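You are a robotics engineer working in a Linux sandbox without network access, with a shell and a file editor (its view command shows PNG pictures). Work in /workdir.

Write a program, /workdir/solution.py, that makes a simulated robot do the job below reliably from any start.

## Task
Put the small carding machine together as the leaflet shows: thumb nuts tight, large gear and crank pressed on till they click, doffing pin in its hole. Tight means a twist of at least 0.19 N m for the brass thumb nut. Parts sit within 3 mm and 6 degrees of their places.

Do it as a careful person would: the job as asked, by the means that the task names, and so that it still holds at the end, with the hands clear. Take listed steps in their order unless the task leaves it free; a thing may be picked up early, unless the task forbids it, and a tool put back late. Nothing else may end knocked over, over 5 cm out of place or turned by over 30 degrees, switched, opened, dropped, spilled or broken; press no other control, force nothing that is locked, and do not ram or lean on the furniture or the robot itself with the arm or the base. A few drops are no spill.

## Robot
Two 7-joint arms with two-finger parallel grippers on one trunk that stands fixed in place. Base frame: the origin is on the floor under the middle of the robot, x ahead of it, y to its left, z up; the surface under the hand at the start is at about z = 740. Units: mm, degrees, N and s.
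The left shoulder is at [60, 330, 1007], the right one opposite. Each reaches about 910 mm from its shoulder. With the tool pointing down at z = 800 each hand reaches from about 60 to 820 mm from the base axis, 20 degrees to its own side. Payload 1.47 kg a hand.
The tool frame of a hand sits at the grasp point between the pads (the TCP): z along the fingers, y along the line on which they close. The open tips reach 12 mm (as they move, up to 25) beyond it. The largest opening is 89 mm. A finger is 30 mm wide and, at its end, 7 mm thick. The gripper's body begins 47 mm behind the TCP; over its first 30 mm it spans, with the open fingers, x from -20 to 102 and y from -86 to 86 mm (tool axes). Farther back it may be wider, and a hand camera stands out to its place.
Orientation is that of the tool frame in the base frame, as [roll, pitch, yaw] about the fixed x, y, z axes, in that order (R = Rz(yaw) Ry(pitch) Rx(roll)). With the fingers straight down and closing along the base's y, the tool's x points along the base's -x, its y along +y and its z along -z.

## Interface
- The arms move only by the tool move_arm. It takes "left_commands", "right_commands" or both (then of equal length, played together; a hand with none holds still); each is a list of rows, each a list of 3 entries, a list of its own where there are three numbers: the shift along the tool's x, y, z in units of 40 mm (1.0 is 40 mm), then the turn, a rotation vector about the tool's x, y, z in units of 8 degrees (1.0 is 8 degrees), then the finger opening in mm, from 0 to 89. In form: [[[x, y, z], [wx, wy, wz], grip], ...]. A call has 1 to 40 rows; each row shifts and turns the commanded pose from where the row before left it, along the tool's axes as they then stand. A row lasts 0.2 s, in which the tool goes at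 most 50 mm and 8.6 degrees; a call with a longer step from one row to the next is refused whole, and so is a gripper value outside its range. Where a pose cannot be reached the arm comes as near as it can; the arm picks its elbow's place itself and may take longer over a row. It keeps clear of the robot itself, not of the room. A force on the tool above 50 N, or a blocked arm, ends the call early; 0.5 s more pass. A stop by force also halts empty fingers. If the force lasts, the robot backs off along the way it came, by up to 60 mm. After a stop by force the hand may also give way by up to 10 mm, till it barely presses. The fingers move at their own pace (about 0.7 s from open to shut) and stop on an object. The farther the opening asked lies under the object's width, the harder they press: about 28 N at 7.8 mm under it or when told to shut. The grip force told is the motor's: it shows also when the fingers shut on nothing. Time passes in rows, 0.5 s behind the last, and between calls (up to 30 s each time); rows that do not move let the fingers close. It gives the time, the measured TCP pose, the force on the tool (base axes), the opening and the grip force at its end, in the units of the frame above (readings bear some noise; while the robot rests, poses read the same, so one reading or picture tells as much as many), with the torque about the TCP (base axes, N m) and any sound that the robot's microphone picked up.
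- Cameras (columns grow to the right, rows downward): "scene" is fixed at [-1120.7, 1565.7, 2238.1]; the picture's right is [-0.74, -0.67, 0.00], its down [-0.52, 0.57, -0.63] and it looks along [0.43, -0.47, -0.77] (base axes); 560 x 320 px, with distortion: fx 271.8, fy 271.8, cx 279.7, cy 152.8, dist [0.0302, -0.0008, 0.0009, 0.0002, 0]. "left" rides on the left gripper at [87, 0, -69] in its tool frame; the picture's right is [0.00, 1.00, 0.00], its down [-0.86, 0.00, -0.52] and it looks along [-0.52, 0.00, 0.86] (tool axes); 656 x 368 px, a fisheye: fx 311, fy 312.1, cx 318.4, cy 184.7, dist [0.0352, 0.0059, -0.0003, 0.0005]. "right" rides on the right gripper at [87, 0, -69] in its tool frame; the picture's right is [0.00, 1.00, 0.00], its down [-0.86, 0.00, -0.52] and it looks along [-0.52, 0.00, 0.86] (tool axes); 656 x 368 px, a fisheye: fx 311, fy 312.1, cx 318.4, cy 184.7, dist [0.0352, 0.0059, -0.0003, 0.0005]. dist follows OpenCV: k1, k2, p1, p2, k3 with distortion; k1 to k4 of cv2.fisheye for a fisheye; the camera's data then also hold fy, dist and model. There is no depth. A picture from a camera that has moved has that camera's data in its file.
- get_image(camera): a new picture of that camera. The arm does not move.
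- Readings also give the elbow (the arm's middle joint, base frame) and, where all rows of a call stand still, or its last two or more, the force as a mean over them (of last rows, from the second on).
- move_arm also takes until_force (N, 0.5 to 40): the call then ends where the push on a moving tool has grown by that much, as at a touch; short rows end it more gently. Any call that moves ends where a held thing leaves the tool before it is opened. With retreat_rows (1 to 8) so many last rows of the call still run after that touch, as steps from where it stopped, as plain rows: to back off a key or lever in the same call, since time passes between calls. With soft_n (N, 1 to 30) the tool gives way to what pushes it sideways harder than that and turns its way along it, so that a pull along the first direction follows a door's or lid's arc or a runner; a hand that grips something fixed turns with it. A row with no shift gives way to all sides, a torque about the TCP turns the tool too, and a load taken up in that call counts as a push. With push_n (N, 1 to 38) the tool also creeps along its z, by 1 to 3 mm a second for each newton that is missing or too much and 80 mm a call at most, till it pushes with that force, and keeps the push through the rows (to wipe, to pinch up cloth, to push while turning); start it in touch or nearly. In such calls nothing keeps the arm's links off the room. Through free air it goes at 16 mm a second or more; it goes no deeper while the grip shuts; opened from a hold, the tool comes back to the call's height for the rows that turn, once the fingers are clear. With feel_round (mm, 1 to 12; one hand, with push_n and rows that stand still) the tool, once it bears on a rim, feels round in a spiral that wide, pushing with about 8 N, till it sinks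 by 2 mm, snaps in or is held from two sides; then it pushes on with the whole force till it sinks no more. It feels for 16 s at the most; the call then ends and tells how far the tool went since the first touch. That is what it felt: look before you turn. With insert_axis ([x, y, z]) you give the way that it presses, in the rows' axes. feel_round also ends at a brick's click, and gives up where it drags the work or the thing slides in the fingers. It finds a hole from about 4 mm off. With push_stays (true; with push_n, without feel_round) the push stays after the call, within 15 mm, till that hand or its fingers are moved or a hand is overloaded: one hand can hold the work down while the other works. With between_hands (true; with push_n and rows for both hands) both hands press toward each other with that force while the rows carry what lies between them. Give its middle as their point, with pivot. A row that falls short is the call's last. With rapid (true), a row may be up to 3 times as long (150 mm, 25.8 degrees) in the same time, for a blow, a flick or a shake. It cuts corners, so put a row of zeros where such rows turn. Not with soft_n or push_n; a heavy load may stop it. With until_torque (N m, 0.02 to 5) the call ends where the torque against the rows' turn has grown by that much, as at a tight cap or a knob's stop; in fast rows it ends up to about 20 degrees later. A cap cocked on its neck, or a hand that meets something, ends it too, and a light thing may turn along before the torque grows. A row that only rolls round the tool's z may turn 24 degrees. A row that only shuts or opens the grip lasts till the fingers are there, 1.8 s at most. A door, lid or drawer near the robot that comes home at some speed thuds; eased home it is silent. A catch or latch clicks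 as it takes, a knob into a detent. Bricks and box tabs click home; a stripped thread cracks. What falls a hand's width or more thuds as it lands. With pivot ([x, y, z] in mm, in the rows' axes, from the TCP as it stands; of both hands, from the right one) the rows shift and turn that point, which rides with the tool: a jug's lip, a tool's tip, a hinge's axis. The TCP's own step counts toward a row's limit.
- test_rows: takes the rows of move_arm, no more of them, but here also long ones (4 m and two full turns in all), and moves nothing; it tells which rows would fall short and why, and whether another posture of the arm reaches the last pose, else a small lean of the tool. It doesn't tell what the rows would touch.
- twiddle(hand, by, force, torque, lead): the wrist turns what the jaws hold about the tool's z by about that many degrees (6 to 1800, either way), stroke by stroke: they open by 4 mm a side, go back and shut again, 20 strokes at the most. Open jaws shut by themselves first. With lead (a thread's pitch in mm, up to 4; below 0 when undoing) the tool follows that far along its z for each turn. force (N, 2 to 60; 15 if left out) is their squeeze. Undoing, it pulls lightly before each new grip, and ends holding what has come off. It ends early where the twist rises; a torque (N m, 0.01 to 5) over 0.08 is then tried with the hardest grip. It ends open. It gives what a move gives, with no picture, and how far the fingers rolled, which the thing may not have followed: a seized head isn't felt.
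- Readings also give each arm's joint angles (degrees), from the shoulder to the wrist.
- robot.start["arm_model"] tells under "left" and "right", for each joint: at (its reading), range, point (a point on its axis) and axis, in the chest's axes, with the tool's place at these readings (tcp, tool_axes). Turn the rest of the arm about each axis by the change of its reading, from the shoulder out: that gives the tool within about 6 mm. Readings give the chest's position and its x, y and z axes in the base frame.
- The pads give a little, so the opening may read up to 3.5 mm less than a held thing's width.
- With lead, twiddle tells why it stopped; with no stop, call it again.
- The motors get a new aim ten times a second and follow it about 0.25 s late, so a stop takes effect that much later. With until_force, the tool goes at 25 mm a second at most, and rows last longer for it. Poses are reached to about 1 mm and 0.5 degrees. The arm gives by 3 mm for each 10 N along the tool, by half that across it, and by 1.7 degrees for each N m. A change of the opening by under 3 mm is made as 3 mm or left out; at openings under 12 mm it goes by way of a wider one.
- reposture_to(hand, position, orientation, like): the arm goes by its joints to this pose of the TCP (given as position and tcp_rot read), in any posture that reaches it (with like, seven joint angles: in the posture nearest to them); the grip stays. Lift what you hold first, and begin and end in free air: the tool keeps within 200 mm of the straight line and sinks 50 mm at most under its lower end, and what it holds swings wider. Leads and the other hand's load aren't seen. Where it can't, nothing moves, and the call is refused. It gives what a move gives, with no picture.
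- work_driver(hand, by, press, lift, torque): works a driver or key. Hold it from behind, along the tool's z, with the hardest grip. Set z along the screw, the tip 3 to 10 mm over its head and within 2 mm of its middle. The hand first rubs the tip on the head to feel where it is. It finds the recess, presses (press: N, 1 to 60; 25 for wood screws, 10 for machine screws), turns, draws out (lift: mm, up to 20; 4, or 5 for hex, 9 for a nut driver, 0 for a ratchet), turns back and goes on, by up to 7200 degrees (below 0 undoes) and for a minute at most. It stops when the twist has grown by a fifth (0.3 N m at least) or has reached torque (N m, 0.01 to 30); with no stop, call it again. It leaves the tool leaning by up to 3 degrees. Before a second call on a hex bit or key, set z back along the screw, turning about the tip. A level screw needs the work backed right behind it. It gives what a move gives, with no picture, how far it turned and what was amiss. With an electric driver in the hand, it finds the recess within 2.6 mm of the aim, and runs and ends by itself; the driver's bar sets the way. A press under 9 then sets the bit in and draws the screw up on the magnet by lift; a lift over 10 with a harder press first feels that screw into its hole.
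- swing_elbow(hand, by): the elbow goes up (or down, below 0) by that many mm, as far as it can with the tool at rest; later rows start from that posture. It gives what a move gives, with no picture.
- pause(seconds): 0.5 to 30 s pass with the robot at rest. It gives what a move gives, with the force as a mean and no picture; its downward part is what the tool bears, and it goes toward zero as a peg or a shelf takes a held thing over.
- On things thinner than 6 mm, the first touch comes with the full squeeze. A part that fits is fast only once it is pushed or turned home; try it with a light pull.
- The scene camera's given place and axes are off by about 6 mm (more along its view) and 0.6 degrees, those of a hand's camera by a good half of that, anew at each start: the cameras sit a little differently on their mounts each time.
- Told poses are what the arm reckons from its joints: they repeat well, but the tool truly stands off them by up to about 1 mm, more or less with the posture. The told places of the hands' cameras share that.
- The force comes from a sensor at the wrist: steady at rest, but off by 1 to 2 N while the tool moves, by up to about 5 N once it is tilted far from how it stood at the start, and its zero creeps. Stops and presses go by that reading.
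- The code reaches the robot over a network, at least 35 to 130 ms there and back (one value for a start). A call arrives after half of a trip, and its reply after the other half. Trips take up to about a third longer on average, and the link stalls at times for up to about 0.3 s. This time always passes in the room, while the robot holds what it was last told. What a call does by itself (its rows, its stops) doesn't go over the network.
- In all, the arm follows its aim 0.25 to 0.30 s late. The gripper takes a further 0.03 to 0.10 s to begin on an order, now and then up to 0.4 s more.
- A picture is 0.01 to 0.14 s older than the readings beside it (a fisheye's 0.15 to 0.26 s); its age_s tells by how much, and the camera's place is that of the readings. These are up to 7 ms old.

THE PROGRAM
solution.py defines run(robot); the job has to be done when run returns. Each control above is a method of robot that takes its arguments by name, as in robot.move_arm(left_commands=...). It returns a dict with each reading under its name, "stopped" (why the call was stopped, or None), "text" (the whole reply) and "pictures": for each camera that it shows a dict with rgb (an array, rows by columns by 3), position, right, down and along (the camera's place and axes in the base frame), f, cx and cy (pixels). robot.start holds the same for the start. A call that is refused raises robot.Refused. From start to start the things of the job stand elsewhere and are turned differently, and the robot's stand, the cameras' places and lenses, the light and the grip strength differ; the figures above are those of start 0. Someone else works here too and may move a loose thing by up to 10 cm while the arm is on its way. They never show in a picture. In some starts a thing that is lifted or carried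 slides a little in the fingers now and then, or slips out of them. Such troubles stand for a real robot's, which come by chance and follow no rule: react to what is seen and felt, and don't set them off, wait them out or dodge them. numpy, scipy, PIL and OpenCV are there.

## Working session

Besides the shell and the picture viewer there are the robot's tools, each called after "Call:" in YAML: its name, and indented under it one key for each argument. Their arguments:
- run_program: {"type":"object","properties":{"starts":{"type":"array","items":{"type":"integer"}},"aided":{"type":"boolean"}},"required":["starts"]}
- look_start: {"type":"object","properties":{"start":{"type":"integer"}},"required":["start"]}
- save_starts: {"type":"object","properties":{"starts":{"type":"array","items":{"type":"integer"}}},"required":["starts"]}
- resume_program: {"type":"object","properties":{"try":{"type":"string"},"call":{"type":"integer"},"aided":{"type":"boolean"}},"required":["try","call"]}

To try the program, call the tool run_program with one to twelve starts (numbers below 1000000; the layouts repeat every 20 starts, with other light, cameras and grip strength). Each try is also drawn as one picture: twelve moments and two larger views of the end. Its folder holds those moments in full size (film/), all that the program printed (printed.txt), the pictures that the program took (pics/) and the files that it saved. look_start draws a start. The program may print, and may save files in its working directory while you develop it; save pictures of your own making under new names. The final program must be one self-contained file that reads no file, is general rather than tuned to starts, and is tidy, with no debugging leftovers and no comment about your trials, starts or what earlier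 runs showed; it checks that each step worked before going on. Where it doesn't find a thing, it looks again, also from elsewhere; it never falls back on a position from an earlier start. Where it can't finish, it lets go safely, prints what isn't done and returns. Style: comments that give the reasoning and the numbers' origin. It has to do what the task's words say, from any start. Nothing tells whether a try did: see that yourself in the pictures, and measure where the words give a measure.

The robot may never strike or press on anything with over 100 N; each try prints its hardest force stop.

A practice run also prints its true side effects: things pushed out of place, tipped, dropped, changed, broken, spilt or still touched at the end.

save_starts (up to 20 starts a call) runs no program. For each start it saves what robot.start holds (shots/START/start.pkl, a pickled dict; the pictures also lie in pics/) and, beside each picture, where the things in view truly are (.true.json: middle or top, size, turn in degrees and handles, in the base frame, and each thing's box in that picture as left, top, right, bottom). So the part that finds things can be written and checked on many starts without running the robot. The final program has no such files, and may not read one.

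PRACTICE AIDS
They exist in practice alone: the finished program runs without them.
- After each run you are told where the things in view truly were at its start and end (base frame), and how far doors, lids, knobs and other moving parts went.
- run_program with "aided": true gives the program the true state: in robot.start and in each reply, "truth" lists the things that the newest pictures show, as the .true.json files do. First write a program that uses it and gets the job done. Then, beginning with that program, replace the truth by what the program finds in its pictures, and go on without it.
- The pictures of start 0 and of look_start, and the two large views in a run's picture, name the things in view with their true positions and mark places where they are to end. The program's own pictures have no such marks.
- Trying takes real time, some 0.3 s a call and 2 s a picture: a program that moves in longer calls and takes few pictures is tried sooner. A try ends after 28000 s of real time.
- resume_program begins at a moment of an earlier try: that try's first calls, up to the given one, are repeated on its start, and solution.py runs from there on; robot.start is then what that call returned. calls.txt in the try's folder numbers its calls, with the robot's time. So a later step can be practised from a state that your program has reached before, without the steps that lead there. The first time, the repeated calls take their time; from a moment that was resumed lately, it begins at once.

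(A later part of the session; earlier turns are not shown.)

```bash
cd /workdir && wc -l src/* && ls dev tmp | head -120
```

```text
   117 src/10_geometry.py
   180 src/20_shapes.py
    39 src/25_parts.py
    81 src/27_kinds.py
   259 src/30_pictures.py
   133 src/35_search.py
    38 src/40_room.py
   137 src/45_grasps.py
   197 src/50_arm.py
   391 src/60_bench.py
   164 src/65_looking.py
   403 src/70_job.py
  2139 total
dev:
armx.py
ba.py
base.py
build.py
cam.py
debug.py
drop.py
e1.py
e2.py
e3.py
e4.py
e5.py
e6.py
e7.py
e8.py
ed.py
k.sh
l.sh
lib.py
par.sh
s1.py
s2.py
v.py
x.py

tmp:
a.png
b.png
bad1.txt
c.png
c.py
c2.py
cal.pkl
cal.py
cf.py
col.pkl
col.py
cs.py
dbg.py
dev.py
df.py
drops.py
drops0.pkl
drops1.pkl
drops10.pkl
drops11.pkl
drops12.pkl
drops13.pkl
drops14.pkl
drops15.pkl
drops16.pkl
drops17.pkl
drops18.pkl
drops19.pkl
drops2.pkl
drops3.pkl
drops4.pkl
drops5.pkl
drops6.pkl
drops7.pkl
drops8.pkl
drops9.pkl
e.py
e1.py
e10.py
e2.py
e3.py
e4.py
e5.py
e6.py
e7.py
e8.py
e9.py
el.py
ev.py
f1.py
f2.py
f3.py
f4.py
f5.py
f6.py
fl.py
fm.pkl
found0.pkl
found1.pkl
found10.pkl
found11.pkl
found12.pkl
found13.pkl
found14.pkl
found15.pkl
found16.pkl
found17.pkl
found18.pkl
found19.pkl
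found2.pkl
found3.pkl
found4.pkl
found5.pkl
found6.pkl
found7.pkl
found8.pkl
found9.pkl
full0.pkl
full1.pkl
full10.pkl
full11.pkl
full12.pkl
full13.pkl
full14.pkl
full15.pkl
full16.pkl
full17.pkl
full18.pkl
full19.pkl
full2.pkl
full3.pkl
full4.pkl
full5.pkl
```

```bash
cd /workdir && cat src/35_search* src/65_looking*
```

```text
# ----------------------------------------------------------------------------
# Searching for things: their paint in a plan view gives guesses, their edges decide.
# ----------------------------------------------------------------------------

def bare_table(pictures, grid):
    """From 0 to 1, whether some picture shows the table's green at each point of the grid."""
    return np.minimum(sum(p.shows_of(grid) * p.sample(p.project(grid), p.looks_like(GREEN)) for p in pictures), 1)


def stencil(shape, T, cell, blur):
    """Weights for a plan view, about the shape's middle: plus on its outline from above, minus on a
    band round it that starts beyond the view's blur."""
    half = int((shape.radius + 2 * blur + 6) / cell) + 1
    grid = plan_grid((-half * cell,) * 2, ((half + 0.5) * cell,) * 2, cell, -500) + apply(T, shape.middle)
    covered = shape.hides(apply(inverse(T), grid.reshape(-1, 3)), apply(inverse(T), 1e6 * Z)).reshape(grid.shape[:2])
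    away = cv2.distanceTransform(np.uint8(~covered), cv2.DIST_L2, 3) * cell
    band = (away > blur) & (away < 2 * blur + 2 + cell)
    return np.float32(covered / covered.sum() - band / band.sum())


def guesses(kind, rest, pictures, low, high, others, floors):
    """Likely poses of a thing that lies in this way between the corners low and high, the best first."""
    cell = np.clip(kind.painted.radius / 25, 2, 5)
    weights = stencil(kind.painted, rest, cell, 3 if kind.paint else 12)
    heights = apply(rest, kind.painted.skin)[:, 2]
    around = (kind.period or 1) if abs(rest[2, 2]) > 0.99 else 360
    found = []
    for floor in TABLE + np.array(floors):
        if kind.paint:  # upper faces are lit and show the paint best
            grid = plan_grid(low, high, cell, floor + 0.75 * heights.max() + 0.25 * heights.min())
            view = np.float32(plan_view(pictures, kind.paint, grid, others))
            for other in others:
                view[other.shape.distance(apply(inverse(other.T), grid.reshape(-1, 3))).reshape(view.shape) < 2] = 0
        else:
            grid = plan_grid(low, high, cell, floor)
            view = np.float32(1 - bare_table(pictures, grid))
        # Steps of yaw that move the thing's ends by 8 mm leave less than the edge fit can make up.
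        for yaw in np.linspace(0, around, int(np.radians(around) * kind.shape.radius / 8) + 1, endpoint=False):
            spin = cv2.getRotationMatrix2D((len(weights) // 2,) * 2, yaw, 1)
            score = cv2.filter2D(view, -1, cv2.warpAffine(weights, spin, weights.shape), borderType=cv2.BORDER_REPLICATE)
            peaks = (score == cv2.dilate(score, np.ones((9, 9)))) & (score > max(0.02, 0.2 * score.max()))
            found += [(value, x, y, floor, yaw) for value, (x, y, _) in zip(score[peaks], grid[peaks])]
    centred = moved(rest, -apply(rest, kind.painted.middle) * (1, 1, 0))
    return (standing(*guess[1:]) @ centred for guess in sorted(found, reverse=True))


def best_views(pictures, point, others, count):
    """The pictures that show a point from nearest."""
    seeing = [p for p in pictures if p.inside(p.project(point), 15) and p.shows(point[None], others)[0]]
    return sorted(seeing, key=lambda p: np.linalg.norm(p.eye - point))[:count]


def paint_share(kind, T, pictures, others=()):
    """How much of what the thing would show of its painted part has that paint."""
    found = [np.zeros(1)]
    for picture in pictures:
        points = apply(T, kind.painted.skin[::1 + len(kind.painted.skin) // 300])
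        points = points[picture.shows(points, [Thing(kind.shape, T), *others])]
        if len(points):
            found.append(picture.sample(picture.project(points)[None], picture.looks_like(kind.paint))[0])
    return np.concatenate(found).mean()


def worth(kind, T, pictures, others):
    """How well the pictures bear out this pose, by its edges and its paint. A small part in full view
    shows about 100 edge points; a glimpse of a few may match by chance."""
    edges = agreement(kind.shape, T, pictures, others, least=min(45 * len(pictures), 100))
    if kind.telling:
        edges = 0.7 * edges + 0.3 * agreement(kind.telling, T, pictures, [*others, Thing(kind.painted, T)])
    return edges * (0.5 + 0.5 * paint_share(kind, T, pictures, others)) if kind.paint else edges


def settle(kind, T, pictures, others):
    """Fit a thing from a rough guess: paint tells least along a thing's length, and a turn may
    move its ends by some 6 mm. Trays and the frame stand flat on the table."""
    size = kind.shape.high - kind.shape.low
    turns = np.minimum(np.degrees(12 / np.sqrt(size @ size - size ** 2)), 15)
    slack = np.r_[3 + 0.06 * size, turns] if kind.paint else np.r_[5, 5, 0, 0, 0, turns[2]]
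    pivot = T @ pose(kind.shape.middle)
    found = fit(kind.shape, T, pictures, slack, pivot, others)
    # Views from one side leave the depth loose. A fit that has sunk into the table or a tray went astray.
    trays = [other for other in others if other.shape is TRAY]
    if min(apply(found, kind.shape.skin)[:, 2].min() - TABLE, clearance(kind.shape, found, trays, 0)) < -2:
        return max(found, fit(kind.shape, T, pictures, slack / 4, pivot, others),
                   key=lambda T: worth(kind, T, pictures, others) - 0.1 * (T is found))
    return found


def candidates(kind, rest, pictures, low, high, others, floors):
    """Things fitted from the best guesses, each with its worth."""
    tried = []
    for T in guesses(kind, rest, pictures, low, high, others, floors):
        if not any(np.less(kind.deviation(T, U), (10, np.degrees(13 / kind.shape.radius))).all() for U in tried):
            tried.append(T)
            views = best_views(pictures, apply(T, kind.shape.middle), (), 4 if kind.paint else 6)
            T = settle(kind, T, views, others)
            # What one picture alone shows may be any other thing at another depth.
            yield Thing(kind.shape, T, kind, worth(kind, T, views, others) * min(1, 0.3 + 0.35 * len(views)))


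def overlaps(thing, other):
    return (clearance(thing.shape, thing.T, [other], 0) < -3
            or np.mean(other.shape.distance(apply(inverse(other.T) @ thing.T, thing.shape.skin[::5])) < 1) > 0.45)


def toppling(thing, others):
    """Whether it is a post or pin that stands upright without a hole to stand in."""
    return (thing.shape in (POST, PIN) and abs(thing.T[2, 2]) > 0.9
            and clearance(thing.shape, thing.T, [other for other in others if other.shape in (RACK, RAIL)]) > 2)


def search(kind, count, pictures, low, high, others, known=(), floors=None):
    """So many things of a kind, as far as there are any between the corners low and high: those
    that the pictures bear out best and that lie neither in each other nor in the others. The known
    ones compete too."""
    def preference(thing):
        # A plain underside matches the outline as well as the top does, so it has to win clearly.
        return thing.worth * (1.15 if angle_between(thing.T[2, :3], kind.rests[0][2, :3]) < 60 else 1)

    pool, found = list(known), list(known)
    for rest in kind.rests:
        fitted = candidates(kind, rest, pictures, low, high, others, floors or kind.floors)
        for tries, new in enumerate(itertools.islice(fitted, 28 + 4 * count)):
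            if not toppling(new, others) and not any(overlaps(new, other) for other in others):
                pool.append(new)
            found = []
            for thing in sorted(pool, key=preference, reverse=True):
                if len(found) < count and all(np.linalg.norm((thing.middle - other.middle)[:2]) > 12
                                              and not overlaps(thing, other) for other in found):
                    found.append(thing)
            if tries > 2 + count and len(found) == count and all(thing.worth > kind.sure for thing in found):
                return found
    return found
# ----------------------------------------------------------------------------
# Looking: the survey, and closer looks at single things.
# ----------------------------------------------------------------------------

# Views of the left hand, as (x, y, yaw); the right one's are their mirror images. They look from all
# sides, which a camera's calibration needs. Those of a tray are from its middle.
OVERVIEW, OVERVIEW_Z = [(380, 250, 45), (480, 130, 90), (620, 240, 180), (480, 330, 270), (380, 300, 315)], 1130
TRAY_VIEWS = [(-30, 40, 270), (50, 0, 180), (-30, -70, 90), (-70, -20, 40)]
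WIDE_HEIGHT, CLOSE_HEIGHT = 210, 70  # of the tool over what is looked at: all of the frame, or one part
TABLE_CORNERS = np.array([(150, -900), (1000, 900)])
GEAR_TRAY = {"drum", "roller", "small gear", "large gear", "crank"}  # packed in the right tray
FRAME_FLOORS = (30, 53, 88)  # heights at which what falls may stay: on a bar, in the pan, on the walls
LIKELY = 0.75  # the share of a kind's sure worth from which a thing is taken to be there


class Inspector(Bench):
    def visit(self, arm, goal, by_feel=False):
        goals, tight = self.route(arm, goal)
        if by_feel or tight:
            arm.travel(goals, 0.5, until_force=9)
        else:
            heavy = arm.held and arm.load > 2  # near the limit of the pads' friction
            arm.travel(goals, 0.6 if heavy else 1)

    def park(self, arm):
        """High up over its own side, where the other arm can pass below."""
        spot = down(300, 380 * arm.outward, 1250, 180)
        if gap(arm.T, spot)[0] > 10:
            self.visit(arm, spot)

    def engage(self, arm):
        self.park(self.arms[self.arms[0] is arm])

    def view(self, arm, point, yaw, height):
        self.visit(arm, self.viewpoint(arm, point, yaw, height))
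        return arm.look()

    def views(self, arm, point, height, turns):
        """Pictures of a point, with the hand turned by so much from its easiest yaw; the nearest first."""
        easy = arm.easy_yaw(point)
        order = -1 if wrap(heading(-arm.T[:3, 0]) - easy) > 0 else 1
        return [self.view(arm, point, easy + angle, height) for angle in turns[::order]]

    def overview(self, arm):
        pictures = []
        for x, y, yaw in OVERVIEW:
            arm.reposture(down(x, y * arm.outward, OVERVIEW_Z, yaw * arm.outward))
            arm.rest()
            pictures.append(arm.look())
        arm.reposture(down(360, 330 * arm.outward, OVERVIEW_Z, 180))
        arm.tint = table_tint(pictures)
        for picture in pictures:
            picture.tint = arm.tint
        return pictures

    def survey(self):
        """Find the trays, the frame and the room, calibrate the cameras on them, and find the parts."""
        for arm in self.arms:
            arm.reposture(down(400, 300 * arm.outward, OVERVIEW_Z, 180))
        shots = {arm: self.overview(arm) for arm in self.arms}
        overview = sum(shots.values(), [])
        trays = sorted(search(KINDS["tray"], 2, overview, *TABLE_CORNERS, []), key=lambda tray: -tray.T[1, 3])
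        if len(trays) < 2:
            raise Trouble("the trays were not found")
        for arm, tray in zip(self.arms, trays):
            arm.mount = calibrate(shots[arm], [tray], [], 1)
        frames = search(KINDS["frame"], 1, overview, *TABLE_CORNERS, trays)
        if not frames:
            raise Trouble("the frame was not found")
        self.frame, self.trays, self.things = frames[0], trays, frames + trays
        self.room = Room(overview, self.things)
        for arm, tray in zip(self.arms, trays):
            self.engage(arm)
            shots[arm] += [self.view(arm, self.frame.T[:3, 3], 270 * arm.outward, 270)] + self.tray_views(arm, tray)
            for searches in 1, 0:
                arm.mount = calibrate(shots[arm], [tray, self.frame], self.things, searches)
            self.frame_known_to = arm
        self.find_parts(shots)

    def tray_views(self, arm, tray):
        return [self.view(arm, tray.T[:3, 3] + (x, y * arm.outward, 0), yaw * arm.outward, WIDE_HEIGHT)
                for x, y, yaw in TRAY_VIEWS]

    def find_parts(self, shots):
        """Find all loose parts anew in each arm's pictures: round the tray they were packed in, else anywhere."""
        self.things = [thing for thing in self.things if thing.seat is not None or thing in (self.frame, *self.trays)]
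        for everywhere in False, True:
            for name, kind in KINDS.items():
                count = kind.count - sum(thing.kind is kind for thing in self.things)
                if count:
                    side = name in GEAR_TRAY
                    pictures, middle = shots[self.arms[side]], self.trays[side].T[:2, 3]
                    where = (sum(shots.values(), []), self.room.low, self.room.high) if everywhere else (
                        pictures, middle - 260, middle + 260)
                    self.things += [thing for thing in search(kind, count, *where, self.things)
                                    if thing.worth > LIKELY * kind.sure]

    def survey_again(self):
        shots = {}
        for arm, tray in zip(self.arms, self.trays):
            self.engage(arm)
            self.visit(arm, down(400, 300 * arm.outward, OVERVIEW_Z, 180))
            shots[arm] = (self.overview(arm) + self.views(arm, self.frame.T[:3, 3], WIDE_HEIGHT, (-85, 85))
                          + self.tray_views(arm, tray))
        self.fit_frame(self.arms[1], shots[self.arms[1]])
        self.find_parts(shots)

    def fit_frame(self, arm, pictures):
        """Fit the frame where it was; else search it round there, and at last allow for its lying on
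        something. Tells whether it was found."""
        frame, others = self.frame, self.others(self.frame)
        flat = np.array([5, 5, 0, 0, 0, 2])
        for searching, slack in (False, flat), (True, flat), (False, flat + (0, 0, 6, 2, 2, 0)):
            middle = frame.T[:2, 3]
            for found in search(frame.kind, 1, pictures, middle - 150, middle + 150, self.trays) if searching else ():
                self.move_frame(found.T)
            for _ in range(2):
                self.move_frame(fit(FRAME, frame.T, pictures, slack, others=others))
            frame.worth = worth(frame.kind, frame.T, pictures, others)
            if frame.worth > frame.kind.sure:
                self.frame_known_to = arm
                return True
        return False

    def sight_frame(self, arm):
        """The arms' told poses differ by up to 2 mm, so each finds the frame for itself. Opposite
        views cancel what error is left in the camera's place."""
        if self.frame_known_to is not arm:
            self.engage(arm)
            pictures = self.views(arm, self.frame.T[:3, 3], WIDE_HEIGHT, (-85, 85))
            if not self.fit_frame(arm, pictures) and not self.fit_frame(
                    arm, pictures + self.views(arm, self.frame.T[:3, 3], 330, (-110, 0, 110))):
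                raise Trouble("the frame was not found")

    def refit(self, thing, pictures, around=0):
        """Fit a loose thing where it was; if that is in doubt, search it so far round there. Tells
        whether it was found."""
        kind, others, middle = thing.kind, self.others(thing), thing.middle[:2]
        T = settle(kind, thing.T, pictures, others)
        best = Thing(kind.shape, T, kind, worth(kind, T, pictures, others))
        if around and (best.worth < kind.sure or angle_between(T[2, :3], kind.rests[0][2, :3]) > 60):
            best, = search(kind, 1, pictures, middle - around, middle + around, others, [best])
        if around and best.worth < kind.sure and self.frame.shape.distance(
                apply(inverse(self.frame.T), [thing.middle]))[0] < around:
            best, = search(kind, 1, pictures, middle - around, middle + around, others, [best], FRAME_FLOORS)
        if best.worth < LIKELY * kind.sure:
            return False
        thing.T, thing.worth = kind.levelled(best.T), best.worth
        return True

    def look_round(self, arm, thing):
        """Seek a thing that has been moved or has fallen; tells whether it was found."""
        return self.refit(thing, self.views(arm, thing.middle * (1, 1, 0) + TABLE * Z, WIDE_HEIGHT, (-100, 0, 100)), 170)

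    def examine(self, arm, thing):
        """Close pictures that show a thing where it is now known to lie; none if it is gone."""
        for _ in range(2):
            middle = thing.middle
            pictures = self.views(arm, middle, CLOSE_HEIGHT + thing.top - middle[2] + 0.3 * thing.shape.radius, (-35, 35))
            if self.refit(thing, pictures, 30):
                return pictures
            if not self.look_round(arm, thing):
                break
        return None
```

```bash
cd /workdir && cat src/70_job* src/27_kinds*
```

```text
# ----------------------------------------------------------------------------
# The job.
# ----------------------------------------------------------------------------

ATTEMPTS = 10  # for each step, counting the moves that only lay a part anew
REPEATS = 3  # of one and the same trouble
SEATED = 2.0  # mm short of its seat at which a part counts as home; the task allows 3
CLICK_TRAVEL = 6  # the same for a part that is yet to be pressed over its catch
TIGHT = 0.25  # N m: a third over what the task asks, and within what the fingers' friction gives
# Offsets along the frame's x and y at which a part that meets an edge is tried again: across the
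# walls while it is still high, and all round once it is low enough for its grooves or studs.
LOW = 14
HIGH_HOPS = np.array([(0, y) for y in (1.5, -1.5, 3, -3, 4.5, -4.5)])
LOW_HOPS = np.array([(r * np.cos(a), r * np.sin(a)) for r, n in ((1.1, 6), (2.1, 10)) for a in np.arange(n) * 2 * np.pi / n])


class Assembler(Inspector):
    placed = None  # the part that is in its seat but not yet checked, and the move that brought it
    bracing = False

    def close_on(self, arm, thing, grasp):
        """From the standoff, go gently to a grasp and close the fingers on the thing."""
        T = thing.T @ grasp.T
        self.failed.append((arm, T))
        arm.go(T @ shift(0, 0, -22), 12)
        if arm.creep(T, 5, 4) and gap(arm.T, T)[0] > 2:
            raise Trouble(f"the fingers met something on their way to the {thing.kind.name}")
        # The pads centre the thing between them; along them, it stays where it lay.
        x, _, z = (inverse(arm.T) @ T)[:3, 3]
        arm.jaws(0)
        if not -3.5 - grasp.give * grasp.width < arm.width - grasp.width < 3 or arm.width < 1:
            raise Trouble(f"the fingers did not close on the {thing.kind.name}")
        self.failed.pop()
        arm.held, arm.grasp, arm.origin, arm.way_out = thing, grasp, arm.T, Z
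        arm.hold = shift(x, 0, z) @ inverse(grasp.T if grasp.square is None else grasp.square)

    def let_go(self, arm):
        arm.held = None
        arm.jaws(release_width(arm.grasp))
        arm.back_off(-STANDOFF * arm.T[:3, 2])

    def together(self, paths, **options):
        """Move hands at once, each through its poses; gives the reason if they were stopped."""
        rows = {f"{arm.side}_commands": arm.rows_through(poses) for arm, poses in paths.items()}
        reply = self.robot.move_arm(**rows, **options)
        for arm in paths:
            arm.read(reply)
        return reply["stopped"]

    def carry_frame(self, places, force):
        """Both hands make the frame's own moves from wherever they are, so they don't work against each other."""
        for first in range(0, len(places) - 1, 40):
            start, *rest = places[first:first + 41]
            stopped = self.together({arm: [F @ inverse(start) @ arm.T for F in rest] for arm in self.arms}, until_force=force)
            if stopped:
                raise Trouble(f"the frame did not get through: {stopped}")

    def lower_frame(self):
        flat = standing(*self.frame.T[:2, 3], TABLE, heading(self.frame.T[:3, 0]))
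        drops = {arm: (arm.T - flat @ inverse(arm.hold))[2, 3] + 1.5 for arm in self.arms if arm.held}
        self.together({arm: [moved(arm.T, -Z * drop * k / 10) for k in range(1, 11)] for arm, drop in drops.items()},
                      until_force=18)
        for arm in drops:
            self.let_go(arm)
        self.move_frame(flat)

    def place_frame(self):
        """Bring the frame to where it is built on. It weighs 18 N, which is more than one hand may carry."""
        def stands_at(goal):
            return np.less(gap(goal, self.frame.T), (15, 6)).all() and self.frame.T[2, 3] < TABLE + 1.5

        self.sight_frame(self.frame_known_to or self.arms[0])
        goal = self.frame_place()
        if stands_at(goal):
            return True
        path, pair = self.plan_carry(goal)
        for arm in self.arms:
            self.park(arm)
        for arm, grasp in zip(self.arms, pair):
            arm.grip = grasp.width + FRAME_SPARE
            self.visit(arm, self.frame.T @ grasp.T @ shift(0, 0, -60))
            self.check_frame(arm.look())
        self.frame_known_to, start = None, self.frame.T
        for arm, grasp in zip(self.arms, pair):
            self.close_on(arm, self.frame, grasp)
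        self.carry_frame([between(start, path[0], k / 8) for k in range(9)], 25)
        self.carry_frame(path, 18)
        self.lower_frame()
        self.sight_frame(self.arms[0])
        return stands_at(goal)

    def check_frame(self, picture):
        """In place, half of its edges or more are borne out; chance does so for a third."""
        others = self.others(self.frame)
        if picture.shows_enough(self.frame, others) and agreement(FRAME, self.frame.T, [picture], others, 2.5) < 0.36:
            self.frame_known_to = None
            raise Trouble("the frame is not where it was")

    def choose(self, seat):
        """The loose part that is easiest to bring to this seat, and the arm for it."""
        if not self.loose(seat.name):
            self.survey_again()
        if not self.loose(seat.name):
            raise Trouble(f"no {seat.name} was found")
        plans = {thing: self.plan_direct(thing, seat) for thing in self.loose(seat.name)}
        thing = min(plans, key=lambda thing: plans[thing][1] - 5 * thing.worth)
        move, cost = plans[thing]
        return thing, move.arm if cost < REGRASP_COST + 3 else self.arms[int(thing.middle[1] < 0)]

    def fetch(self, seat):
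        """Pick up a part for this seat; gives the move that it is held for."""
        thing, arm = self.choose(seat)
        for _ in range(3):
            self.sight_frame(arm)
            pictures = self.examine(arm, thing)
            if not pictures:
                self.things.remove(thing)
                raise Trouble(f"the {seat.name} is gone")
            move = self.plan_next(thing, seat)[0] or self.plan_rescue(thing)
            if move is None:
                raise Trouble(f"no way was found to grip the {seat.name}")
            if move.arm is arm:
                break
            arm = move.arm
        else:
            self.sight_frame(arm)
            pictures = []
        before = thing.T
        arm.grip = move.opening
        self.visit(arm, thing.T @ move.grasp.T @ shift(0, 0, -STANDOFF))
        picture = arm.look()
        others = self.others(thing)
        if (not self.refit(thing, pictures + [picture]) or thing.kind.deviation(thing.T, before)[0] > 4
                or picture.shows_enough(thing, others) and worth(thing.kind, thing.T, [picture], others) < 0.4 * thing.kind.sure):
            raise Trouble(f"the {seat.name} is not where it was")
        unladen = arm.force[2]
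        self.close_on(arm, thing, move.grasp)
        if arm.creep(moved(arm.T, 35 * Z), 15, 5):
            arm.check_grip()
            raise Trouble(f"the {seat.name} is stuck")
        arm.load, arm.snapped = np.clip(unladen - arm.force[2], 0, 5), False
        return move

    def check_hold(self, arm):
        """Look how the part sits in the fingers; gives the picture. It can turn about the closing line and
        slide along the pads as well, but the more a fit has of that, the more clearly better it has to be."""
        thing, picture = arm.held, arm.look()
        pivot = arm.T @ shift(0, 0, finger_tip(arm.width) - 5)
        fits = [fit(thing.shape, thing.T, [picture], np.array([slide, 0.2, slide, 0.2, swivel, 0.2]), pivot,
                    searches=int(swivel > 1)) for slide, swivel in ((0.5, 0.4), (0.5, 6), (3, 5))]
        scores = [agreement(thing.shape, T, [picture], within=2) for T in fits]
        if max(scores) < 0.42:
            raise Trouble(f"the {thing.kind.name} has shifted in the fingers")
        thing.T = fits[np.argmax(np.subtract(scores, (0, 0.06, 0.12)))]
        arm.hold = inverse(arm.T) @ thing.T
        picture.blinds.append(Thing(thing.shape, thing.T))
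        return picture

    def lay_down(self, move):
        arm, thing, T = move.arm, move.arm.held, move.goal @ move.grasp.put
        self.visit(arm, moved(T, 35 * Z))
        arm.creep(moved(T, -5 * Z), 3 + arm.load)
        self.let_go(arm)
        thing.T = move.goal

    def put_back(self, arm):
        """The part may have swung round in the fingers, so all the way is gone by feel."""
        arm.creep(moved(arm.T, 40 * arm.way_out), 15, 5)
        arm.check_grip()
        arm.way_out, goal = Z, arm.origin
        self.visit(arm, moved(goal, Z * max(35, (arm.T - goal)[2, 3])), by_feel=True)
        arm.creep(moved(goal, -10 * Z), 4 + arm.load, 5)
        arm.check_grip()
        self.let_go(arm)

    def brace(self, seat):
        """Set the left fingers against the far wall, in line with the push."""
        left = self.arms[0]
        left.grip = 50
        options = [self.frame.T @ down(seat.T[0, 3], 99, 88.5, yaw) for yaw in (90, -90)]
        T, _ = cheapest([(self.strain(left, T), T) for T in options],
                        lambda T: tightness(self.hand_room(left, T, left.grip, self.things)))
        if T is None:
            raise Trouble("there is no room to hold the frame")
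        self.visit(left, T)
        self.bracing = True
        if not left.creep(moved(T, -20 * self.frame.T[:3, 1]), 3, 1.5):
            raise Trouble("the frame is not where it was")

    def unbrace(self):
        """The left arm gives under the push, so the frame may have slid by some mm."""
        self.bracing, self.frame_known_to = False, None
        self.arms[0].back_off(14 * self.frame.T[:3, 1])
        self.park(self.arms[0])

    def feel_in(self, arm, seat):
        way, start = self.frame.T[:3, :3] @ seat.way, arm.T
        arm.play(arm.still(3), push_n=seat.push, feel_round=3, insert_axis=(-way @ arm.T[:3, :3]).tolist())
        if np.linalg.norm(np.cross((arm.T - start)[:3, 3], way)) > 2.5:  # it may have dragged the frame along
            self.frame_known_to = None

    def insert(self, seat, move):
        """Bring the held part to its seat, as far as it is to be brought in the fingers."""
        arm = move.arm
        local, lead = inverse(self.frame.T) @ move.goal, seat.lead - seat.stop
        way = self.frame.T[:3, :3] @ seat.way
        home = CLICK_TRAVEL if seat.name in CLICKING else SEATED

        def tool(out, x=0, y=0):
            return moved(self.frame.T @ shift(x, y) @ local, way * out) @ inverse(arm.hold)

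        def short():
            return (arm.T - tool(0))[:3, 3] @ way

        def press(*hop):
            """Till a part is low, nothing should take its weight."""
            if short() < LOW + 6 or not arm.creep(tool(LOW - 2, *hop), 3.5, 2):
                arm.creep(tool(-1.5, *hop), 4 + arm.load * way[2], 2)

        def hop_about(hops, low, high):
            """Gives the hop that was tried last, if any."""
            last = np.zeros(2)
            for hop in hops:
                if low < short() < high:
                    arm.go(tool(short() + 3, *hop), 1.5)
                    press(*hop)
                    last = hop
            return last

        self.visit(arm, tool(lead + HOVER))
        arm.way_out = way
        for _ in range(2):
            self.check_frame(self.check_hold(arm))
            if self.strain(arm, tool(0)) == NEVER or self.hand_room(
                    arm, tool(0), release_width(arm.grasp), self.others(arm.held)) < -3:
                raise Trouble(f"the {seat.name} has shifted in the fingers")
            arm.go(tool(lead + 6), 6)
            press()
            if not seat.push:
                hop_about(LOW_HOPS + hop_about(HIGH_HOPS, LOW, lead + 4), SEATED, min(LOW, lead + 4))
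            elif SEATED < short() < lead + 4 or seat.name in CLICKING:
                self.feel_in(arm, seat)
            arm.check_grip()
            if short() <= home:
                if seat.name == "pan":  # drawn against the end board, its front can't stay on the lip there
                    arm.creep(tool(0, -2), 3, 1)
                arm.held.seat, self.placed = pose(-seat.way * seat.stop) @ local, (arm.held, move)
                return
            arm.back_off(way * (lead + HOVER - short()))
            if self.frame_known_to is None:
                break
        raise Trouble(f"the {seat.name} did not go in")

    def tighten(self, arm):
        """The thread's pitch is 1 mm, a nut takes some six turns, and a call's 20 strokes make over two."""
        arm.held = None
        for _ in range(4):
            stopped = arm.read(arm.robot.twiddle(hand=arm.side, by=1800, lead=1.0, torque=TIGHT))
            arm.grip = arm.width
            if stopped:
                break
        arm.back_off(-STANDOFF * arm.T[:3, 2])
        return "torque asked" in (stopped or "")

    def press_home(self, arm, thing):
        """The pads' friction may not carry the whole push, so press on the hub's end with the shut fingers.
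        A push fit takes up to 35 N."""
        axis, face = thing.T[:3, 2], apply(thing.T, (0, 0, thing.shape.holes[:, 3].max()))
        arm.jaws(0)
        edge = apply(arm.T, (15 * np.sign(-axis @ arm.T[:3, 0]), 0, finger_tip(0)))
        T = moved(arm.T, face - edge)
        arm.go(moved(T, 10 * axis), 6)
        arm.creep(moved(T, -15 * axis), 4, 2)
        arm.play(arm.still(8), push_n=38)
        if not arm.snapped:
            arm.back_off(10 * axis)
            arm.creep(moved(arm.T, -45 * axis), 40, 1.5)
        arm.back_off(45 * axis)

    def fasten(self, seat):
        """Finish with the part that the fingers hold in its seat."""
        thing, (arm, *_) = self.placed
        if seat.name == "nut":
            thing.fast = self.tighten(arm)
            return
        self.let_go(arm)
        if seat.name in CLICKING and not arm.snapped:
            self.press_home(arm, thing)
        thing.fast = arm.snapped or seat.name not in CLICKING
        if self.bracing:
            self.unbrace()

    def take_hold_again(self, seat):
        thing, move = self.placed
        if seat.way[1]:
            self.brace(seat)
        move.arm.grip = release_width(move.grasp) + 2
        self.visit(move.arm, thing.T @ move.grasp.T @ shift(0, 0, -STANDOFF))
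        self.close_on(move.arm, thing, move.grasp)
        if seat.push:
            self.feel_in(move.arm, seat)

    def inspect(self, seat):
        """Look at the placed part; tells whether it is home and fast. It was felt to be in its seat, so a
        fit elsewhere has to be clearly better. A part that is not even on its way in is a loose thing again."""
        thing, (arm, *_) = self.placed
        self.sight_frame(arm)
        kind, others, way = thing.kind, self.others(thing), self.frame.T[:3, :3] @ seat.way
        thing.T = self.frame.T @ thing.seat
        pictures = self.views(arm, thing.middle, CLOSE_HEIGHT + 0.5 * kind.shape.radius + 20, (-35, 35))
        if seat.name == "crank":  # it swings with the drum
            thing.T = fit(CRANK, thing.T, pictures, np.array([0, 0, 0, 0, 0, 12]), thing.T, others)
            thing.seat = inverse(self.frame.T) @ thing.T
        near = fit(kind.shape, thing.T, pictures, np.array([0.7, 0.7, 0.5, 0.5, 0.5, 0.5]), others=others, searches=0)
        far = settle(kind, thing.T, pictures, others)
        worths = [worth(kind, T, pictures, others) for T in (near, far)]
        found = far if worths[1] > worths[0] + 0.08 else near
        out = (apply(found, kind.shape.middle) - thing.middle) @ way
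        in_line = max(worths) > 0.15 and np.less(kind.deviation(found, moved(thing.T, out * way)), (4.5, 8)).all()
        if in_line and out < 2.5 and thing.fast:
            self.placed = None
            return True
        if in_line and seat.push:
            thing.T = moved(thing.T, max(out, 0) * way)
            return False
        thing.T, thing.seat, self.placed = found, None, None
        raise Trouble(f"the {seat.name} does not sit right")

    def build(self, seat):
        """One try at a step; tells whether it is done."""
        if self.placed is None:
            move = self.fetch(seat)
            if not move.grasp.final:
                self.lay_down(move)
                return False
            if seat.way[1]:
                self.brace(seat)
            self.insert(seat, move)
        elif self.inspect(seat):
            return True
        else:
            self.take_hold_again(seat)
        self.fasten(seat)
        return self.inspect(seat)

    def recover(self):
        """Put back what the hands still hold, draw them clear, and look for what has slipped out."""
        self.frame_known_to, slipped = None, []
        if self.bracing:
            self.unbrace()
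        for arm in self.arms:
            if arm.held and (arm.empty or arm.held.seat is not None):
                slipped += [(arm, arm.held)] * (arm.held is not self.frame and arm.held.seat is None)
                arm.held = None
        if any(arm.held is self.frame for arm in self.arms):
            self.lower_frame()
        for arm in self.arms:
            if arm.held:
                self.put_back(arm)
            elif self.travel_room(arm, arm.T) < TRAVEL_ROOM:
                arm.jaws(max(arm.grip, arm.width + 6, 12))
                arm.creep(arm.T @ shift(0, 0, -STANDOFF), 10, 5)
        for arm, thing in slipped:
            thing.T = standing(*thing.middle[:2], TABLE) @ thing.kind.rests[0]
            self.engage(arm)
            if not self.look_round(arm, thing):
                self.things.remove(thing)

    def attempt(self, step):
        """Try a step till it is done."""
        troubles, troubled = collections.Counter(), False
        for _ in range(ATTEMPTS):
            try:
                if troubled:
                    self.recover()
                troubled = False
                if step():
                    return
            except (Trouble, self.robot.Refused) as trouble:
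                troubles[str(trouble)] += 1
                if troubles[str(trouble)] == REPEATS:
                    raise
                print(f"Trying again, as {trouble}.")
                troubled = True
        raise Trouble("it was tried too often")


def run(robot):
    job = Assembler(robot)
    steps = [("frame", job.place_frame)] + [(seat.name, functools.partial(job.build, seat)) for seat in SEATS]
    try:
        job.survey()
        while steps:
            job.attempt(steps[0][1])
            steps.pop(0)
        print("The carding machine is put together.")
    except (Trouble, robot.Refused) as trouble:
        print(f"Stopped, as {trouble}. Not done: {', '.join(name for name, _ in steps)}.")
    with contextlib.suppress(Trouble, robot.Refused):
        job.recover()
    for arm in job.arms:
        with contextlib.suppress(Trouble, robot.Refused):
            job.park(arm)
# A surface's ranges of hue (degrees: 0 is red, 90 yellow), saturation and lightness (natural logs
# of channel ratios), after the cast of camera and light is taken out by the table's colour.
Paint = collections.namedtuple("Paint", "hue saturation lightness")
ANY_HUE = (-180, 180)
GREEN = Paint((115, 150), (0.08, 0.2), (-0.6, 0.4))
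BRONZE = Paint((45, 63), (0.4, 1.7), (-1.3, 0.4))
BRASS = Paint((69, 95), (0.25, 1.5), (-0.9, 1))
WOOD = Paint((50, 65), (0.25, 0.9), (-0.9, 0.5))
BROWN = Paint((30, 46), (0.18, 0.55), (-1.2, 0.1))
ORANGE = Paint((38, 62), (0.7, 2.2), (-1.3, 0.4))
RUST = Paint((29, 39), (0.4, 0.85), (-0.9, 0.2))
RED = Paint((10, 26), (0.45, 1.3), (-1.3, 0.3))
WHITE = Paint(ANY_HUE, (0, 0.1), (0.3, 2))
SLATE = Paint(ANY_HUE, (0, 0.08), (-1, -0.27))
BLACK = Paint(ANY_HUE, (0, 0.4), (-2.5, -0.8))


class Kind:
    """A kind of thing. count: how many there are; sure: a worth in pictures that wrong poses don't
    reach; paint: what it is sought by, and painted the piece that bears it; telling: the piece that
    shows which way round it lies; rests: the ways it can lie, the usual one first; floors: the heights
    it can lie at (table, a tray's floor, its rim or chocks); period: the turn about z after which it
    looks the same (0 if round); flips: whether it does so upside down; lean: a tilt from which it
    safely falls back into its rest, some two thirds of the one at which it would topple."""

    def __init__(self, name, count, shape, sure, paint=None, painted=None, telling=None, rests=(),
                 floors=(0, 6, 13), period=360, flips=False, lean=0):
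        self.name, self.count, self.shape, self.sure, self.floors, self.period = name, count, shape, sure, floors, period
        self.paint, self.painted, self.telling, self.lean = paint, painted or shape, telling, lean
        self.rests = [moved(R, -Z * apply(R, shape.skin)[:, 2].min()) for R in rests or [np.eye(4)]]
        # Posts and pin stand only in their rack.
        self.flat_rests = [R for R in self.rests[name in ("post", "pin"):] if np.abs(R[2, :3]).max() > 0.99]
        self.sides = [np.eye(4)] + [pose(shape.middle) @ turn(X, 180) @ pose(-shape.middle)] * flips
        step = period or (360 if name == "drum" else 15)  # the drum has to keep its weight on the pads' faces
        self.twins = [turn(Z, angle) @ side for angle in range(0, 360, step) for side in self.sides]

    def deviation(self, A, B):
        """Distance and angle between two poses, leaving out turns that change nothing."""
        distance = np.linalg.norm(apply(A, self.shape.middle) - apply(B, self.shape.middle))
        if self.period:
            return distance, min(gap(A @ S, B)[1] for S in self.twins)
        return distance, min(angle_between((A @ S)[:3, 2], B[:3, 2]) for S in self.sides)

    def levelled(self, T):
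        """T laid flat, if it is as near to that as a fit can tell; and a round thing with its x level."""
        if not self.period and abs(T[2, 2]) < 0.99:
            T = T @ turn(Z, heading(T[2, :3]) - 90)
        middle = pose(apply(T, self.shape.middle))
        ups = [(R @ S)[2, :3] for R in self.flat_rests for S in self.twins] if self.period else [
            np.sign(T[2, 2]) * Z, unit(T[2, :3] * (1, 1, 0))]
        up = T[:3, :3] @ max(ups, key=lambda up: up @ T[2, :3])
        tilt = angle_between(up, Z)
        if tilt > 5 or np.radians(tilt) * self.shape.radius > 1.5:
            return T
        return middle @ swing(up, Z) @ inverse(middle) @ T


def tipped(axis, *angles):
    return [turn(axis, angle) for angle in angles]


def rod(radius, z0, z1, x=0):
    return Shape(rods=[(x, 0, radius, z0, z1)], step=1.5)


KINDS = {kind.name: kind for kind in [
    Kind("tray", 2, TRAY, 0.42, floors=[0], period=180),
    Kind("frame", 1, FRAME, 0.5, floors=[0]),
    Kind("drum", 1, DRUM, 0.42, RUST, rod(49.5, -45, 45), rod(3.8, 82, 108), tipped(X, 90, 32), [8], 0),
    Kind("large gear", 1, LARGE_GEAR, 0.5, ORANGE, rests=tipped(X, 0, 180), period=0, lean=30),
    Kind("small gear", 1, SMALL_GEAR, 0.55, ORANGE, rests=tipped(X, 0, 180, 132, 25, 90), period=0, lean=55),
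    Kind("roller", 1, ROLLER, 0.42, SLATE, rod(18, -45, 45), rod(3.8, 81, 93), tipped(X, 90), [8], 0),
    Kind("crank", 1, CRANK, 0.5, WOOD, rod(8, 10, 55, 52), rests=tipped(X, 0, 90, -90), floors=[4], lean=10),
    Kind("pan", 1, PAN, 0.5, WHITE, Shape(PAN.boxes[:1]), lean=30),
    Kind("brush", 1, BRUSH, 0.55, WHITE, Shape(BRUSH.boxes[:1]), rests=tipped(Y, 0, 90, 180), period=180, lean=40),
    Kind("rail", 2, RAIL, 0.53, BROWN, rests=tipped(X, 0, 25, 90), period=180, flips=True, lean=40),
    Kind("rack", 1, RACK, 0.52, WOOD, floors=[6], period=180),
    Kind("pin", 1, PIN, 0.42, RED, rod(7.5, 58, 118), rests=tipped(X, 0, 90), floors=[5], period=0),
    Kind("post", 2, POST, 0.45, BLACK, rod(6.9, 10.5, 60), rests=tipped(X, 0, 90), floors=[20, 3], period=0, flips=True),
    Kind("nut", 4, NUT, 0.57, BRASS, rests=tipped(X, 0, 25, 50, 90, 180), floors=[0, 6], period=0),
    Kind("block", 4, BLOCK, 0.49, BRONZE, rests=tipped(X, 0, 90, 180) + tipped(Y, 90), floors=[0, 6], period=180)]}
```

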